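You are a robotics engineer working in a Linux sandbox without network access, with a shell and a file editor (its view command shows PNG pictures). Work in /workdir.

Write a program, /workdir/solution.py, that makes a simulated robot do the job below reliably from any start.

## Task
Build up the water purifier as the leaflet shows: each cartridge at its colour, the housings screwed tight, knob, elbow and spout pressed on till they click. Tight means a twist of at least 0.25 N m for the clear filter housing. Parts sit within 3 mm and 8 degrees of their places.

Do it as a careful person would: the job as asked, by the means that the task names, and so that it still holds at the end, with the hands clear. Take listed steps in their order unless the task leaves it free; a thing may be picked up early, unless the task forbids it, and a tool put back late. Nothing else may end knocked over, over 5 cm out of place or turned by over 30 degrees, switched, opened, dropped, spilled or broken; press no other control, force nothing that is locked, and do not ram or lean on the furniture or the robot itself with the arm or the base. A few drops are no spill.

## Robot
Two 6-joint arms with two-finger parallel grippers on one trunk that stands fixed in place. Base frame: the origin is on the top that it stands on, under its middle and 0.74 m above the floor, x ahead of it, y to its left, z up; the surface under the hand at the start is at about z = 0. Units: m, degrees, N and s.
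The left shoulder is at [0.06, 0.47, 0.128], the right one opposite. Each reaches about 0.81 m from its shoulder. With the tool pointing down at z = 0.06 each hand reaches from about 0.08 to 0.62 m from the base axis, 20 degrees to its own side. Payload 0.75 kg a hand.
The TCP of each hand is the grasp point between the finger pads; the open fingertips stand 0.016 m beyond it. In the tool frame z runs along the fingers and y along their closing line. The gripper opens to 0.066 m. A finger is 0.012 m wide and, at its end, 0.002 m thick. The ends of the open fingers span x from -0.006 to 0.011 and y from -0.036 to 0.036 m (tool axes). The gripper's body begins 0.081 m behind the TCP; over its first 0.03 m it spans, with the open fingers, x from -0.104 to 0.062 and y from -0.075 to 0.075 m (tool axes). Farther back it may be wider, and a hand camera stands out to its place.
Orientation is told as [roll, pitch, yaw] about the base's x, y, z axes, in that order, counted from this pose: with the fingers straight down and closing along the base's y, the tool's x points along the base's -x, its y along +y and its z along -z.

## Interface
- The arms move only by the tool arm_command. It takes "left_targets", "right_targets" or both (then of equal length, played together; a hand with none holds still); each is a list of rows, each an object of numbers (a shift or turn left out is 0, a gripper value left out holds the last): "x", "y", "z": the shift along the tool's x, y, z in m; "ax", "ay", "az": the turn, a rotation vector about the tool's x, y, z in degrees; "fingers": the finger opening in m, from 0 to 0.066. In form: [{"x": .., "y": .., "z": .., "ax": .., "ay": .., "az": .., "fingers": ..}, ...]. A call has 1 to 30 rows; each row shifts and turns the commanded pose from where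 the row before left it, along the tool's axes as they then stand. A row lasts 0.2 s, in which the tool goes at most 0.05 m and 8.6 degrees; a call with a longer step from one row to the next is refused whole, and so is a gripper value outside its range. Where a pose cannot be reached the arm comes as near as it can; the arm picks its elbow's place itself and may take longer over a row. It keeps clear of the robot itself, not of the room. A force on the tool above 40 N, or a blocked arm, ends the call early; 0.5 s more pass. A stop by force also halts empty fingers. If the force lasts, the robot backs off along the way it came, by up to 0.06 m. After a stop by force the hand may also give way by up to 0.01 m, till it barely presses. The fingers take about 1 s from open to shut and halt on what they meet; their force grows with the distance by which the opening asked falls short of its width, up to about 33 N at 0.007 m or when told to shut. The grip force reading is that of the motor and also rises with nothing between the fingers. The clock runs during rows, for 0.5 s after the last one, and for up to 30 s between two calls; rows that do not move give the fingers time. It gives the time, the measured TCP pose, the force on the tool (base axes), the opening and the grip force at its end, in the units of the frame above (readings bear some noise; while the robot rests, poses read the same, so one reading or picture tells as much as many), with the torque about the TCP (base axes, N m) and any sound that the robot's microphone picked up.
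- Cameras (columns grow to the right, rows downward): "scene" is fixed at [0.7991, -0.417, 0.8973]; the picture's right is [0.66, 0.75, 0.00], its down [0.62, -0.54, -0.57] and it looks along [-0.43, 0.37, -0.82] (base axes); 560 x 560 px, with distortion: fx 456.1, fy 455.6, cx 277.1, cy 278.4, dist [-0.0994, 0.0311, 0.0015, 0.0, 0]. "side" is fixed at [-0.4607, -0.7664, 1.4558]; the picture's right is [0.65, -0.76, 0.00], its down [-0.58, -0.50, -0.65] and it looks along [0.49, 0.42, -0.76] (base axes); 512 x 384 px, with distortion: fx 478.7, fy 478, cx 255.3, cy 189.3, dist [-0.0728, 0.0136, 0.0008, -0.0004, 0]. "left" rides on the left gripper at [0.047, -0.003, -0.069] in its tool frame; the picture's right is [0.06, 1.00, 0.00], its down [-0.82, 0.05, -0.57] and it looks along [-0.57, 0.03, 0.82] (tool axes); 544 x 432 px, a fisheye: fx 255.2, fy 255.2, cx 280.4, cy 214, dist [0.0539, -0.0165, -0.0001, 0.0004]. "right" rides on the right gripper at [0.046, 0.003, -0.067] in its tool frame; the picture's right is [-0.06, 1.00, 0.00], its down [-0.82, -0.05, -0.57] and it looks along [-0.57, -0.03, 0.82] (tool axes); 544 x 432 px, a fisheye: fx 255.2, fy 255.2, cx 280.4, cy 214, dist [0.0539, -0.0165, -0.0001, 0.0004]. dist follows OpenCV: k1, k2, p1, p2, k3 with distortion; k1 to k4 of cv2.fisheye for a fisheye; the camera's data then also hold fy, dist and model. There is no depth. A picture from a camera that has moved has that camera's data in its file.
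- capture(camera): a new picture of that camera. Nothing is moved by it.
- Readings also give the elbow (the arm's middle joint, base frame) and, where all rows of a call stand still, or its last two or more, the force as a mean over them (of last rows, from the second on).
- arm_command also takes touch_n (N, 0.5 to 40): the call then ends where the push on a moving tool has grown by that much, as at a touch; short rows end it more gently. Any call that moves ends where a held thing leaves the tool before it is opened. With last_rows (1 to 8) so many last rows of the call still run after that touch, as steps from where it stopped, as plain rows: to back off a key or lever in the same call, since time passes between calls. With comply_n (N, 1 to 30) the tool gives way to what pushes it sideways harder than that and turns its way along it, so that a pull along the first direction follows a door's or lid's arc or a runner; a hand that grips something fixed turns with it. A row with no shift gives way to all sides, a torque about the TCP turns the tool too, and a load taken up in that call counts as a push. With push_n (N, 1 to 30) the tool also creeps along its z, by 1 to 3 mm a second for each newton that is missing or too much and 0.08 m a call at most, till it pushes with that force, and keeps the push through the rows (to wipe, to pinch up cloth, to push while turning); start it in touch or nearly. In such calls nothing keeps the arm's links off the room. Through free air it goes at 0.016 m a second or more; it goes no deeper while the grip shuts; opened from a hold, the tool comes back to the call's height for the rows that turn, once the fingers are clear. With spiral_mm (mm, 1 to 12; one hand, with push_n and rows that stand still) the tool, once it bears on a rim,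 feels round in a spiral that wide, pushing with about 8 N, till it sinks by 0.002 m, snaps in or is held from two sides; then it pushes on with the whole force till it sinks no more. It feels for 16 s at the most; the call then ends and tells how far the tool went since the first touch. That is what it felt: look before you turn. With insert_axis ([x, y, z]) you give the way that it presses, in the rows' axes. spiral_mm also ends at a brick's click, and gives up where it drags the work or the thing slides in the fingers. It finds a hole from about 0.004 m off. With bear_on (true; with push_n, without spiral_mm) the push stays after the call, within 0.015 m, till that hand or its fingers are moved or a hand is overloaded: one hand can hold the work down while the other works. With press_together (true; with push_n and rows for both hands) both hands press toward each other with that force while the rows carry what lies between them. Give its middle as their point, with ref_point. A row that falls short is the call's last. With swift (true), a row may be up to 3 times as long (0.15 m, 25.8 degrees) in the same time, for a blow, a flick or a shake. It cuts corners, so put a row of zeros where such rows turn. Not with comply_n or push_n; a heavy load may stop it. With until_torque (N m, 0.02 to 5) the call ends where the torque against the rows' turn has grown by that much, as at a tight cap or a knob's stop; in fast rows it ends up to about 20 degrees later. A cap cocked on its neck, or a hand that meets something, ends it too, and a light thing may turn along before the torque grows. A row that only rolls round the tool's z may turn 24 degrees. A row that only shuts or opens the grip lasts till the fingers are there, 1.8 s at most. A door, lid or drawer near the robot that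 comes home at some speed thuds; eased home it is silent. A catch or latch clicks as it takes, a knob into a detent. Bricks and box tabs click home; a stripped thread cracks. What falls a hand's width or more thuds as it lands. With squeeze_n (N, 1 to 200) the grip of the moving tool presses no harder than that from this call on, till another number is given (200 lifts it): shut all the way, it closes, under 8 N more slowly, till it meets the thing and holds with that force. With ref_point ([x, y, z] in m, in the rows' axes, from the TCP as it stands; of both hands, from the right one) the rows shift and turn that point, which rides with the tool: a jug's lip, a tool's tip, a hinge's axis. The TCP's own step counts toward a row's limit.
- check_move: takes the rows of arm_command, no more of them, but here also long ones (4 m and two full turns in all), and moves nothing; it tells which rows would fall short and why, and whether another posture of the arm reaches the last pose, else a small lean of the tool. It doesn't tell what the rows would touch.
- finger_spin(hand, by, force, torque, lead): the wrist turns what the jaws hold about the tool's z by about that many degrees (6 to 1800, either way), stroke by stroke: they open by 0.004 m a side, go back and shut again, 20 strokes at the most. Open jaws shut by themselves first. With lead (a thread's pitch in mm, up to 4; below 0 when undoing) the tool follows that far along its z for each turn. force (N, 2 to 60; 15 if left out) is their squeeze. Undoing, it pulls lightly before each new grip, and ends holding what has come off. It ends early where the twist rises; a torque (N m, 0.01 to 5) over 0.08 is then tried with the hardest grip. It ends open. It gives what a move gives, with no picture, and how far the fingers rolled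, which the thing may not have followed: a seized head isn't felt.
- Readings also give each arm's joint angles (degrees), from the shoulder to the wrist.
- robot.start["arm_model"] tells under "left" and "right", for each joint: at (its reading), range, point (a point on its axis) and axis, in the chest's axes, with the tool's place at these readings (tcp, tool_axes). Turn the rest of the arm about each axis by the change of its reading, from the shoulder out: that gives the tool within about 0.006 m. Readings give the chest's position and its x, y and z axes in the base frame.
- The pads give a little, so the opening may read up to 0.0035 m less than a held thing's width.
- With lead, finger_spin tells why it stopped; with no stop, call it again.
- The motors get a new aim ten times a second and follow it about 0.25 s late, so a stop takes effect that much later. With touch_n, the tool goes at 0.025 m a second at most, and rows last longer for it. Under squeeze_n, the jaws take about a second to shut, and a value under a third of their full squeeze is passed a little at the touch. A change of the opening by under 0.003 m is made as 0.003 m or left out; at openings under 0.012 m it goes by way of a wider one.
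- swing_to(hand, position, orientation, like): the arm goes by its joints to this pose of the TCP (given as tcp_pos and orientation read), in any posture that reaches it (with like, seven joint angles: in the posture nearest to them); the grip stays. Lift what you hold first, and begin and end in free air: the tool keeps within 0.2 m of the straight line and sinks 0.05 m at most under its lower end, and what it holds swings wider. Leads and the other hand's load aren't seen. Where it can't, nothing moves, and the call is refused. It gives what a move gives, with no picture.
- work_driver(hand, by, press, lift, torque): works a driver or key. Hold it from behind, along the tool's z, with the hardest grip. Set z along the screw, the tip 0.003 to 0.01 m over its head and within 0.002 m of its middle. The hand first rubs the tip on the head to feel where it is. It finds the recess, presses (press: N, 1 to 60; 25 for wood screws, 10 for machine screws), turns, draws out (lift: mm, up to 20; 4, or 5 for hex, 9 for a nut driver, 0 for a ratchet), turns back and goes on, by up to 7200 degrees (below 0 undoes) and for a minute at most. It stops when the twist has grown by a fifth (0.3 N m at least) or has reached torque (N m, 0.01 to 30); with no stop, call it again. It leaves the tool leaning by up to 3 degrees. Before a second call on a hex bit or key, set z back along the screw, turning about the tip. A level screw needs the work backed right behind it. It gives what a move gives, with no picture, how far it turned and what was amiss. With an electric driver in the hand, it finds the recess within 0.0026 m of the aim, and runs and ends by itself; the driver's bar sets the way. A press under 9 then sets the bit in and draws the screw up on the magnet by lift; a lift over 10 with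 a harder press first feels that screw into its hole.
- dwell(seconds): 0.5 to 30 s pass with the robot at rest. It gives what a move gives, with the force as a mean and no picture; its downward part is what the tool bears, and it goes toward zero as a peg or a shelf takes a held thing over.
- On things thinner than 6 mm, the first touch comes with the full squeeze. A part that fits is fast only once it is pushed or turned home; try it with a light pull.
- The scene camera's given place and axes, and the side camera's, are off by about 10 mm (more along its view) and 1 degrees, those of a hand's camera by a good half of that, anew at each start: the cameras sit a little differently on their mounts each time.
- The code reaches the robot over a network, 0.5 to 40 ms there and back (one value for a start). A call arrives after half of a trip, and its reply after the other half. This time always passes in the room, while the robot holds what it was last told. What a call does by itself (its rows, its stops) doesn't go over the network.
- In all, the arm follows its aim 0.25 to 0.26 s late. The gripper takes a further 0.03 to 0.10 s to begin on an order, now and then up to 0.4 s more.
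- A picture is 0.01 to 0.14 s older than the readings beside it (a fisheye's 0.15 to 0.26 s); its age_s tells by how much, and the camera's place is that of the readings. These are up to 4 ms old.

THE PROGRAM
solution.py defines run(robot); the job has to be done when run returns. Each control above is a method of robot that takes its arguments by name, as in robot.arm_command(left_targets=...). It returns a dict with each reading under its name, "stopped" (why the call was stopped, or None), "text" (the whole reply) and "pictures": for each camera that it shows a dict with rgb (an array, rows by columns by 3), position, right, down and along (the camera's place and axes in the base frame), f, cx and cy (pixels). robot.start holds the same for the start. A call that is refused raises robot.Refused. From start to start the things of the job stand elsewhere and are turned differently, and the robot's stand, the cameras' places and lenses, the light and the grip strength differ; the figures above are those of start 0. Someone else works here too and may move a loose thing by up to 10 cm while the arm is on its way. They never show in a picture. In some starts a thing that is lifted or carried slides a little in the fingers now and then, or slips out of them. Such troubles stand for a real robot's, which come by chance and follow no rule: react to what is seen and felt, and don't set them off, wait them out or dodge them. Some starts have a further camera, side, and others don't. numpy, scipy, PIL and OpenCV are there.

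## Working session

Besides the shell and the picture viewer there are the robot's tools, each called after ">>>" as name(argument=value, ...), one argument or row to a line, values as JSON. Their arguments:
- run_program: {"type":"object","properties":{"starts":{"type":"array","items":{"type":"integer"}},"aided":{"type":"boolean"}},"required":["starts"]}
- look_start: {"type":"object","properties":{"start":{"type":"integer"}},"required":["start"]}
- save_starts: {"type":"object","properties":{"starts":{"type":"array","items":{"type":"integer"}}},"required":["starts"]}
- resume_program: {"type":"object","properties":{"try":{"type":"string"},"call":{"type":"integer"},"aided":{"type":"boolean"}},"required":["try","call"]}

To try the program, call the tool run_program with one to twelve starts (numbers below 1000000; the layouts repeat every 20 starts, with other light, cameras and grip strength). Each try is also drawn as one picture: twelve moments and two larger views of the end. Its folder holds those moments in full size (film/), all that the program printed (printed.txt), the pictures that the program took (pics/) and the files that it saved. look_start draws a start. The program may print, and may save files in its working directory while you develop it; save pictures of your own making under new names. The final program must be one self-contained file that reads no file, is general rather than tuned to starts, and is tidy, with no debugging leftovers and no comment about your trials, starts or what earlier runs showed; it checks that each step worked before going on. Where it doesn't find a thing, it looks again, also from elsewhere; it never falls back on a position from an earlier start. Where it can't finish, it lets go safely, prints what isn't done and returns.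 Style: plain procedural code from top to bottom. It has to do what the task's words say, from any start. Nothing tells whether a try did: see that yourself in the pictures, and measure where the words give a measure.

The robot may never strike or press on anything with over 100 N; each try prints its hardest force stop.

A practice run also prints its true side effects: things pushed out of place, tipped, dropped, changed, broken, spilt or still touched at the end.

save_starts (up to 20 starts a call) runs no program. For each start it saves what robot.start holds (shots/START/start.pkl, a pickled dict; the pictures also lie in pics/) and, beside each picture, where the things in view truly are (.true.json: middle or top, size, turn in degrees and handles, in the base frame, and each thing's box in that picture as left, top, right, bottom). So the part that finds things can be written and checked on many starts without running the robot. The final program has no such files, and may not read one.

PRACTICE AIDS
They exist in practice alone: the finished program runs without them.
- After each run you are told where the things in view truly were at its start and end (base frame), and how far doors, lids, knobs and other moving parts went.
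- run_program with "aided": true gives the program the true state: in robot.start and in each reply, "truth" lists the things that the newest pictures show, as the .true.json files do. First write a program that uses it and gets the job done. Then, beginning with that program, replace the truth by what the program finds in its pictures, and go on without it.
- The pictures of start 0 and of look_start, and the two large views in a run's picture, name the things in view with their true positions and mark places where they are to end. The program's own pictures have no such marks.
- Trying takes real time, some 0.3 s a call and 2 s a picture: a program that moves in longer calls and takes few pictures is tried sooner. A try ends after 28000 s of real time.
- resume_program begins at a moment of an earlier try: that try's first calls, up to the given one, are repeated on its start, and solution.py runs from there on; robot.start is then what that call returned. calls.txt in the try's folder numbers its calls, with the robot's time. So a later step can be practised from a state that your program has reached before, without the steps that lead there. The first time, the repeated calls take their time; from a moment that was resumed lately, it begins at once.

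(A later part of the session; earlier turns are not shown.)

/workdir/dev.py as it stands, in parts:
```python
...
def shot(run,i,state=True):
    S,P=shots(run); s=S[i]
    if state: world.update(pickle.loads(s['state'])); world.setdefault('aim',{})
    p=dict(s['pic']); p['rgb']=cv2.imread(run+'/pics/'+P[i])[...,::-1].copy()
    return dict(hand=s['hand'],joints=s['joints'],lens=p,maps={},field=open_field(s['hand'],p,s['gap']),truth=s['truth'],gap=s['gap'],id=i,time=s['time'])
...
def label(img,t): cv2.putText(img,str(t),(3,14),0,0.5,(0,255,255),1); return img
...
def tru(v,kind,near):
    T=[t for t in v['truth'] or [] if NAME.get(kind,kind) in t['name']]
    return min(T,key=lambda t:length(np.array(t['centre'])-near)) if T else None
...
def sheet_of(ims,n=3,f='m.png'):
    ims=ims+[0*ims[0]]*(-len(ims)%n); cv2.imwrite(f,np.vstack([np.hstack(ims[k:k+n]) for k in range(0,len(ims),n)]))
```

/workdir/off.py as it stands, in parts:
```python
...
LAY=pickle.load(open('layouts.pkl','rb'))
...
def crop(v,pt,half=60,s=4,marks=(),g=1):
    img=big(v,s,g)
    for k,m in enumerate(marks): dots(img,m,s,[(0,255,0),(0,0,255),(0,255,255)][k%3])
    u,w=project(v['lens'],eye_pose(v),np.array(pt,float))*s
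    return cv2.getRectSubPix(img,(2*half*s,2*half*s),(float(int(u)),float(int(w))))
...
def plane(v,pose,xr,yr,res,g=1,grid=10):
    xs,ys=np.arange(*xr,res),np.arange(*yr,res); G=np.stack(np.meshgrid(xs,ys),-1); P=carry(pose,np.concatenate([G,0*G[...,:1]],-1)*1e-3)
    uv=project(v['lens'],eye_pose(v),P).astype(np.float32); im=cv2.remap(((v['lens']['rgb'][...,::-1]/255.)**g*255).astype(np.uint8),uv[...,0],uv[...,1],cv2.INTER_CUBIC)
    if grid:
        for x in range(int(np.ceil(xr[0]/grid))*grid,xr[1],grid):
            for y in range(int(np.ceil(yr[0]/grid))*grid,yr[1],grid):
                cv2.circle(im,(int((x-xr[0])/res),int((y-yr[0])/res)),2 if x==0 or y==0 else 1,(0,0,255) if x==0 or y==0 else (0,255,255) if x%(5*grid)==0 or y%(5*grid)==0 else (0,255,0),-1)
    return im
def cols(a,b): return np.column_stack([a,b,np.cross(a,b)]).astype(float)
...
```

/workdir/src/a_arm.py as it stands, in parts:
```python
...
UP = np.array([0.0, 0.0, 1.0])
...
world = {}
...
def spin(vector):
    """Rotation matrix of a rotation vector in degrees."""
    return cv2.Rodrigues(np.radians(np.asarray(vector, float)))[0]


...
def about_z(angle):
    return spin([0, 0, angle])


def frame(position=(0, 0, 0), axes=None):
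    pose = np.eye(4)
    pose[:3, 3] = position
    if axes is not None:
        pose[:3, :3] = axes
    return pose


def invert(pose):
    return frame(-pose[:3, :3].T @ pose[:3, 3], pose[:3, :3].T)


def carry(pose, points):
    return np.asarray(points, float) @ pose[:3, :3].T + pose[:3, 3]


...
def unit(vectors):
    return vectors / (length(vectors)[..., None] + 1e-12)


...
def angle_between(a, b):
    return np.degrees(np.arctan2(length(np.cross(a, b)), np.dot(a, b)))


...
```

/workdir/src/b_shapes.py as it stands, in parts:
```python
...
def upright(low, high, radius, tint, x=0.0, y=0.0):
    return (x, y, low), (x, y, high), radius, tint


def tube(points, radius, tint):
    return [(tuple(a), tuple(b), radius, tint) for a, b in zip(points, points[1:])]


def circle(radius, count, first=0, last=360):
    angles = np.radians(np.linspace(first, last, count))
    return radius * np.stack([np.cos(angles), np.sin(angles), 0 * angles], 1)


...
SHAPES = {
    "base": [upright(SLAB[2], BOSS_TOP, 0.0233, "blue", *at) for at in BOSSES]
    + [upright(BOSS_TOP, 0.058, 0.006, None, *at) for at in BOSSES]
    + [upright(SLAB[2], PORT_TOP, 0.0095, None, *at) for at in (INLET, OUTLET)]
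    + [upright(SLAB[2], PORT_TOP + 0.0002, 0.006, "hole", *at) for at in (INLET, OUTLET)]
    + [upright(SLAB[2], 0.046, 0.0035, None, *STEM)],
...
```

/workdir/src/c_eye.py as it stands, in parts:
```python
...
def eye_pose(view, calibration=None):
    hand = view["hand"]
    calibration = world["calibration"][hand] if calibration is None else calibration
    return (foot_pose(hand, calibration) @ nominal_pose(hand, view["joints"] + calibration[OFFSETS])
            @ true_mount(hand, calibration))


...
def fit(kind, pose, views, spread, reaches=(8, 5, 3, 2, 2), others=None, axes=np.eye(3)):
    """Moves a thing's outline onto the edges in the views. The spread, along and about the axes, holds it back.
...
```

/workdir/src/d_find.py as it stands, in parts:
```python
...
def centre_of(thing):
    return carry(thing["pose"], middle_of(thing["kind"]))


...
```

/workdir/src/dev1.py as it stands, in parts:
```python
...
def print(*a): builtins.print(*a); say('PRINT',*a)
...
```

```bash
cd /workdir && cat > t42.py <<'E'
exec(open('dev.py').read())
ims=[]
def truepose(v,lying=False):
    t=[t for t in v['truth'] if 'spout' in t['name']][0]; b=tru(v,'base',np.zeros(3)); g=(world['base'][:3,3]-b['centre'])*[1,1,0] if b else np.zeros(3)
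    A=about_z(t['yaw'])@spin([t['tilt'],0,0]); return frame(np.array(t['centre'])+g-A@[0,-0.0225,0.0655],A),t
YZ=frame(axes=cols([0,-1,0],[0,0,-1]))
for R,i in (('runs/032_start63',21),('runs/032_start63',22),('runs/031_start61',165),('runs/031_start61',166),('runs/031_start64',185),('runs/031_start64',186)):
    v=shot(R,i); P,t=truepose(v)
    V=[shot(R,j,False) for j in ((i,i+1) if i in(21,165,185) else (i-1,i))]
    r=fit('spout',P,V,[0.004,0.004,0.0005,1,1,2],(10,6,4,3,2)); P=r['pose']
    print(R,i,unit(carry(invert(P),eye_pose(v)[:3,3])-[0,-.02,.1]),r['share'])
    ims.append(label(plane(v,P@YZ,(-20,70),(-140,10),0.25),i))
v=shot('runs/031_start64',200)
for yaw in (0,):
    im=plane(v,frame([0.378,-0.266,0.008],about_z(36+yaw)),(-45,45),(-75,75),0.25); ims.append(im)
    im=plane(v,frame([0.378,-0.266,0.008],about_z(36+90)),(-45,45),(-75,75),0.25); ims.append(im)
sheet_of(ims,4)
E
python3 t42.py
```

```text
runs/032_start63 21 [ 0.173 -0.139  0.975] 0.5126050420168067
runs/032_start63 22 [-0.472  0.219  0.854] 0.5126050420168067
runs/031_start61 165 [-0.025  0.011  1.   ] 0.5092592592592593
runs/031_start61 166 [ 0.576 -0.36   0.734] 0.5092592592592593
runs/031_start64 185 [-0.102 -0.059  0.993] 0.6224489795918368
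runs/031_start64 186 [ 0.537 -0.332  0.776] 0.6224489795918368
```

View /workdir/m.png

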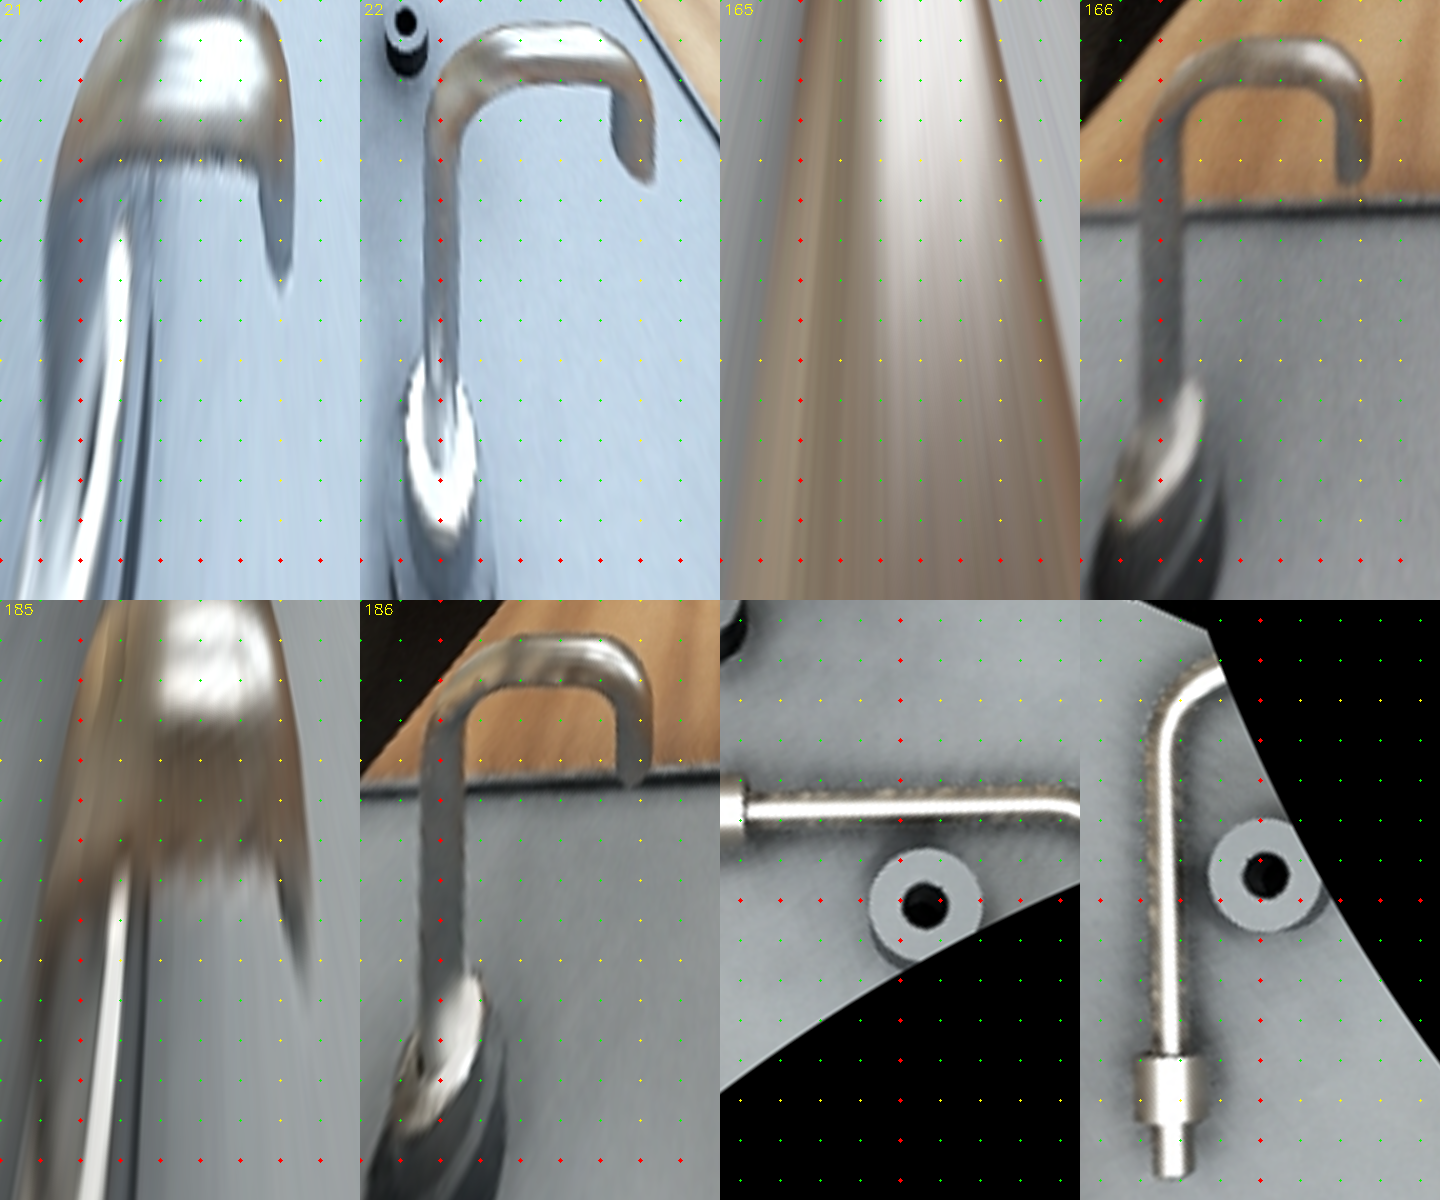

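```bash
cd /workdir && cat > t43.py <<'E'
exec(open('dev.py').read())
def model(p):
    top,r1,r2,leg,end,rad,col=np.array(p)*1e-3
    a=circle(r1,4,0,90)[:,[2,0,1]]+[0,-r1,top-r1]; b=circle(r2,3,90,180)[:,[2,0,1]]+[0,r2-leg,top-r2]
    return [upright(0,0.013,0.005,None),upright(0.013,col,0.009,'white')]+tube(np.vstack([[0,0,col],a,b,[0,-leg,end]]),rad,TINT)
def truepose(v):
    t=[t for t in v['truth'] if 'spout' in t['name']][0]; b=tru(v,'base',np.zeros(3)); g=(world['base'][:3,3]-b['centre'])*[1,1,0] if b else np.zeros(3)
    A=about_z(t['yaw'])@spin([t['tilt'],0,0]); return frame(np.array(t['centre'])+g-A@[0,-0.0225,0.0655],A)
D=[]
for R,ii in (('runs/032_start63',(21,22,23)),('runs/031_start61',(165,166,167)),('runs/031_start64',(185,186,187)),('runs/031_start63',(152,153,154))):
    V=[shot(R,i) for i in ii]; D.append([dict(world),V,truepose(V[0]),truepose(V[0])])
def score(p,upd=False):
    SHAPES['spout']=model(p); out=[]
    for d in D:
        world.update(d[0]); r=fit('spout',d[2],d[1],[0.004,0.004,0.004,3,3,3],(8,5,3,2,2) if upd else (3,2,2)); out.append(r['share'])
        if upd: d[2]=r['pose']; print('  z err',(r['pose'][:3,3]-d[3][:3,3])*1e3,round(r['share'],2),r['support'])
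    return np.mean(out)
for TINT in ('steel','white'):
    p=np.array([125.3,22,14,48.5,99,4.5,29.]); print(TINT,score(p,True))
    for it in range(2):
        for k,st in enumerate([1,2,2,.7,0,.2,1]):
            if not st: continue
            s=[score(p+st*m*np.eye(7)[k]) for m in(-2,-1,0,1,2)]; c=np.polyfit([-2,-1,0,1,2],s,2); m=np.clip(-c[1]/2/c[0],-2,2) if c[0]<0 else np.argmax(s)-2
            p[k]+=st*m
        print(p,score(p,True))
E
time python3 t43.py; awk '/===== elbow/{p=1} p' runs/031_start66/out.txt | cut -c1-200 | head -14;  awk '/===== knob/{p=1} p' runs/031_start68/out.txt | cut -c1-200 | head -14
```

```text
  z err [1.647 0.236 1.989] 0.73 155
  z err [-1.01  -1.107  1.634] 0.68 110
  z err [-0.627 -1.123  1.984] 0.69 96
  z err [ 2.267 -0.598  1.411] 0.7 119
steel 0.6989956518997795
  z err [1.664 0.25  1.158] 0.77 283
  z err [-1.092 -1.006  0.788] 0.7 219
  z err [-0.201 -0.969  0.679] 0.71 208
  z err [ 2.136 -0.44   0.362] 0.75 250
[125.657  21.384  11.457  48.288  99.      4.817  30.169] 0.7329122283464837
  z err [1.603 0.373 1.892] 0.77 285
  z err [-1.698 -1.099  1.486] 0.71 225
  z err [-0.607 -0.904  1.237] 0.73 221
  z err [ 1.887 -0.271  1.111] 0.77 258
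[124.7    21.065  10.913  48.101  99.      5.074  31.829] 0.7433302819509262
  z err [1.603 0.299 1.711] 0.91 171
  z err [-1.262 -0.887  1.259] 0.9 122
  z err [-0.63  -0.931  1.795] 0.84 109
  z err [ 2.175 -0.202  1.278] 0.87 134
white 0.8804311005136163
  z err [1.677 0.379 0.737] 0.92 295
  z err [-1.156 -0.668  0.145] 0.87 246
  z err [ 0.034 -0.538  0.126] 0.87 232
  z err [2.327 0.258 0.131] 0.89 262
[126.02   21.751  11.13   48.079  99.      4.716  28.99 ] 0.8863481334024376
  z err [1.723 0.436 2.523] 0.95 303
  z err [-1.807 -0.964  1.84 ] 0.9 252
  z err [-0.304 -0.856  1.657] 0.89 241
  z err [2.085 0.088 1.782] 0.88 261
[124.02   21.057  10.72   47.978  99.      4.728  27.976] 0.9045053755935653
1334.2 ===== elbow cpu 134 calls 811 pics 150
1344.4  examine #150 True elbow [ 371.2 -315.4   12.3] y-18 t88 | err [1.7 0.1 0.3] y-35.0 t90 share 0.88  
1344.4  plan right cost 9.4 final False tilts 29 60 point [  0. -12.  27.]
1360.3   ! arm_command stopped in row 1 (right hand): the force on the tool passed its limit at 75 N (the readings are from after the 
1361.4 PRINT elbow: it is not between the fingers as it should be
1366.2  released onbase [ 155.5 -297.7   12.6] t88.6 | true [ 187.7 -283.9   12. ] y-53 t90 z[0.001, 0.023]
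1373.2   base #153 (0.86, 88) 102 d [-0.5  1.3 -0.7] 0.3
1373.2 seek base [246.9   4.8] -5.8 | true [246.   4.] -6
1383.6  examine #154 True elbow [ 406.6 -299.6   12.6] y-70 t91 | err [ 2.7 -2.3  0.6] y-59.0 t90 share 0.97  
1383.6  plan right cost 10.7 final False tilts 32 60 point [  0. -12.  27.]
1396.8  picked #156 ('elbow', 0.76, 39) elbow [ 405.6 -300.4   42.4] y-69 t91 | err [ 0.7 -3.2  0.4] y-55.0 t90 g 0.04
1398.3 Traceback (most recent call last):
  File "solution.py", line 207, in swing
    reply = call("swing_to", hand=hand, position=pose[:3, 3].tolist(), orientation=angles.tolist(), like=like.tolist())
1213.9 ===== knob cpu 178 calls 747 pics 138
1224.4  examine #138 True knob [ 334.6 -397.3    6.7] y0 t0 | err [ 3.2  0.5 -3.3] y89.0 t0 share 0.81  
1224.4  plan right cost 2.5 final True tilts 15 15 point [ 0.  0. 14.]
1235.0   ! arm_command stopped in row 1 (right hand): the force on the tool passed its limit at 43 N (the readings are from after the 
1235.0 PRINT knob: stopped in row 1 (right hand): the force on the tool passed its limit at 43 N (the readings are from after the stop); the commanded pose is now the measured one
1243.2   base #141 (0.82, 88) 107 d [-0.   0.7 -0.3] 0.1
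1243.2 seek base [252.3   3.9] -3.6 | true [256.   3.] -4
1252.5  examine #142 True knob [ 334.7 -397.4    6.8] y0 t0 | err [ 3.4 -0.3 -3.2] y89.0 t0 share 0.84  
1252.5  plan right cost 2.4 final True tilts 15 15 point [ 0.  0. 14.]
1268.2 PRINT knob: it is not between the fingers as it should be
1271.6  released onbase [ 105.8 -391.4    6.7] t0.7 | true [ 105.8 -394.6   10. ] y92 t0 z[0.0, 0.019]
1277.4   base #145 (0.9, 98) 109 d [ 0.4  0.2 -0.6] -0.0
1277.4 seek base [252.7   4. ] -3.6 | true [256.   3.] -4
1286.5  examine #146 True knob [ 333.6 -397.3    7. ] y-151 t1 | err [ 2.9 -0.3 -3. ] y88.0 t0 share 0.83  
real	0m10.761s
user	0m10.815s
sys	0m0.119s
```

```bash
cd /workdir && cat > t44.py <<'E'
exec(open('dev.py').read())
ims=[]
for R,ii,kind in (('runs/031_start66',(150,151,152),'elbow'),('runs/031_start68',(138,139,140),'knob')):
    for i in ii:
        v=shot(R,i); t=[t for t in world['things'] if t['kind']==kind][0]; ims.append(label(crop(v,centre_of(t),100,3),f'{R[-2:]}:{i}'))
    print([(t['kind'],(centre_of(t)*1e3).round(),round(t['merit'],2)) for t in world['things']])
sheet_of(ims,3)
E
python3 t44.py
```

```text
[('elbow', array([ 371., -315.,   12.]), np.float32(0.79)), ('spout', array([ 309., -205.,   76.]), np.float32(0.31)), ('holder', array([327., 558.,  11.]), np.float32(0.15))]
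[('elbow', array([ 371., -211.,   13.]), np.float32(0.75)), ('spout', array([ 342., -164.,   76.]), np.float32(0.2)), ('knob', array([ 335., -397.,    7.]), np.float32(0.48)), ('holder', array([ 389., -251.,   11.]), np.float32(0.3))]
```

View /workdir/m.png

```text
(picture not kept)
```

```bash
cd /workdir && cat > t45.py <<'E'
exec(open('dev.py').read())
print({t['name']:t.get('size') for t in LAY[3]})
D=[]
for R,ii in (('runs/031_start68',(138,139,140)),('runs/031_start61',(144,145,146)),('runs/031_start64',(144,145,146)),('runs/031_start63',(138,139,140))):
    V=[shot(R,i) for i in ii]; t=[t for t in world['things'] if t['kind']=='knob'][0]; P=frame(t['pose'][:3,3]*[1,1,0]+(0 if '68' in R else 0.004)*UP); D.append([dict(world),V,P,P])
def model(p):
    r,h,c,b=np.array(p)*1e-3
    return [upright(0,h-c,r,'black'),upright(h-c,h,r-b,'black')]
def score(p,upd=False):
    SHAPES['knob']=model(p); out=[]
    for d in D:
        world.update(d[0]); r=fit('knob',d[2],d[1],[0.004,0.004,0.004,2,2,3],(8,5,3,2,2) if upd else (3,2,2)); out.append(r['share'])
        if upd: d[2]=r['pose']; print('  z err',(r['pose'][:3,3]-d[3][:3,3])*1e3,round(r['share'],2),r['support'],round(angle_between(r['pose'][:3,2],UP),1))
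    return np.mean(out)
for p in ([14,19,.01,0],[13.5,19,.01,0],[13.5,19,1.5,1.5],[14,19,2,2],[14,19,1.5,1.5],[13.8,18,1.5,1.5]): print(p,score(p,True))
V=D[0][1]; world.update(D[0][0])
for z in np.arange(0.002,0.02,0.002):
    A=[cv2.cvtColor(plane(v,frame(D[0][2][:3,3]*[1,1,0]+z*UP),(-70,70),(-70,70),0.5,grid=0),cv2.COLOR_BGR2GRAY).astype(np.float32) for v in V[:2]]
    A=[a-cv2.GaussianBlur(a,(0,0),5) for a in A]; m=np.hypot(*(np.mgrid[:280,:280]-140))>60
    print(round(z,3),np.corrcoef(A[0][m],A[1][m])[0,1].round(2),end='; ')
E
python3 t45.py
```

```text
{'purifier base': [0.27, 0.132, 0.058], 'red sealing ring': [0.056, 0.056, 0.004], 'white filter cartridge': [0.038, 0.038, 0.085], 'blue cartridge stopper': [0.032, 0.032, 0.018], 'black filter cartridge': [0.038, 0.038, 0.085], 'orange filter cartridge': [0.038, 0.038, 0.085], 'clear filter housing': [0.056, 0.056, 0.114], 'blue inlet elbow': [0.018, 0.042, 0.036], 'black flow knob': [0.028, 0.028, 0.019], 'swan neck spout': [0.018, 0.063, 0.13]}
  z err [ 0.205  0.097 -2.237] 0.72 112 1.0
  z err [ 0.354 -0.091 -1.723] 0.91 146 1.6
  z err [ 0.141 -0.268 -2.097] 0.98 161 1.7
  z err [ 0.016 -0.298 -2.308] 0.93 143 1.0
[14, 19, 0.01, 0] 0.8851818658983293
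  z err [ 0.068 -0.07  -1.779] 0.72 108 1.4
  z err [ 0.5    0.056 -1.85 ] 0.92 141 2.2
  z err [ 0.103 -0.295 -1.566] 0.92 146 1.9
  z err [-0.008 -0.184 -2.333] 0.9 133 0.8
[13.5, 19, 0.01, 0] 0.8658543822055281
  z err [ 0.004 -0.168 -1.393] 0.76 75 1.2
  z err [ 0.3    0.013 -0.062] 0.96 97 1.9
  z err [ 0.12  -0.217 -0.607] 1.0 101 1.9
  z err [-0.085 -0.077 -1.314] 0.9 85 0.3
[13.5, 19, 1.5, 1.5] 0.9055567790821636
  z err [ 0.067 -0.144 -1.139] 0.83 83 1.7
  z err [ 0.368 -0.019  0.461] 0.97 95 2.1
  z err [ 0.175 -0.217 -0.309] 0.99 101 1.8
  z err [ 0.012 -0.237 -0.974] 0.96 92 0.8
[14, 19, 2, 2] 0.9369792917166867
  z err [ 0.108 -0.21  -1.554] 0.83 85 2.0
  z err [ 0.369 -0.021  0.086] 0.97 95 2.1
  z err [ 0.192 -0.241 -0.67 ] 0.99 103 2.0
  z err [ 0.063 -0.268 -1.392] 0.96 94 1.0
[14, 19, 1.5, 1.5] 0.9380723443223443
  z err [-0.119 -0.128 -0.721] 0.8 79 2.0
  z err [ 0.384 -0.019  0.738] 0.96 91 2.2
  z err [ 0.248 -0.205  0.045] 1.0 101 2.0
  z err [ 0.107 -0.187 -0.68 ] 0.91 86 1.1
[13.8, 18, 1.5, 1.5] 0.9176920379607949
0.002 -0.0; 0.004 0.16; 0.006 0.48; 0.008 0.43; 0.01 0.12; 0.012 0.05; 0.014 0.1; 0.016 0.1; 0.018 0.08; 
```

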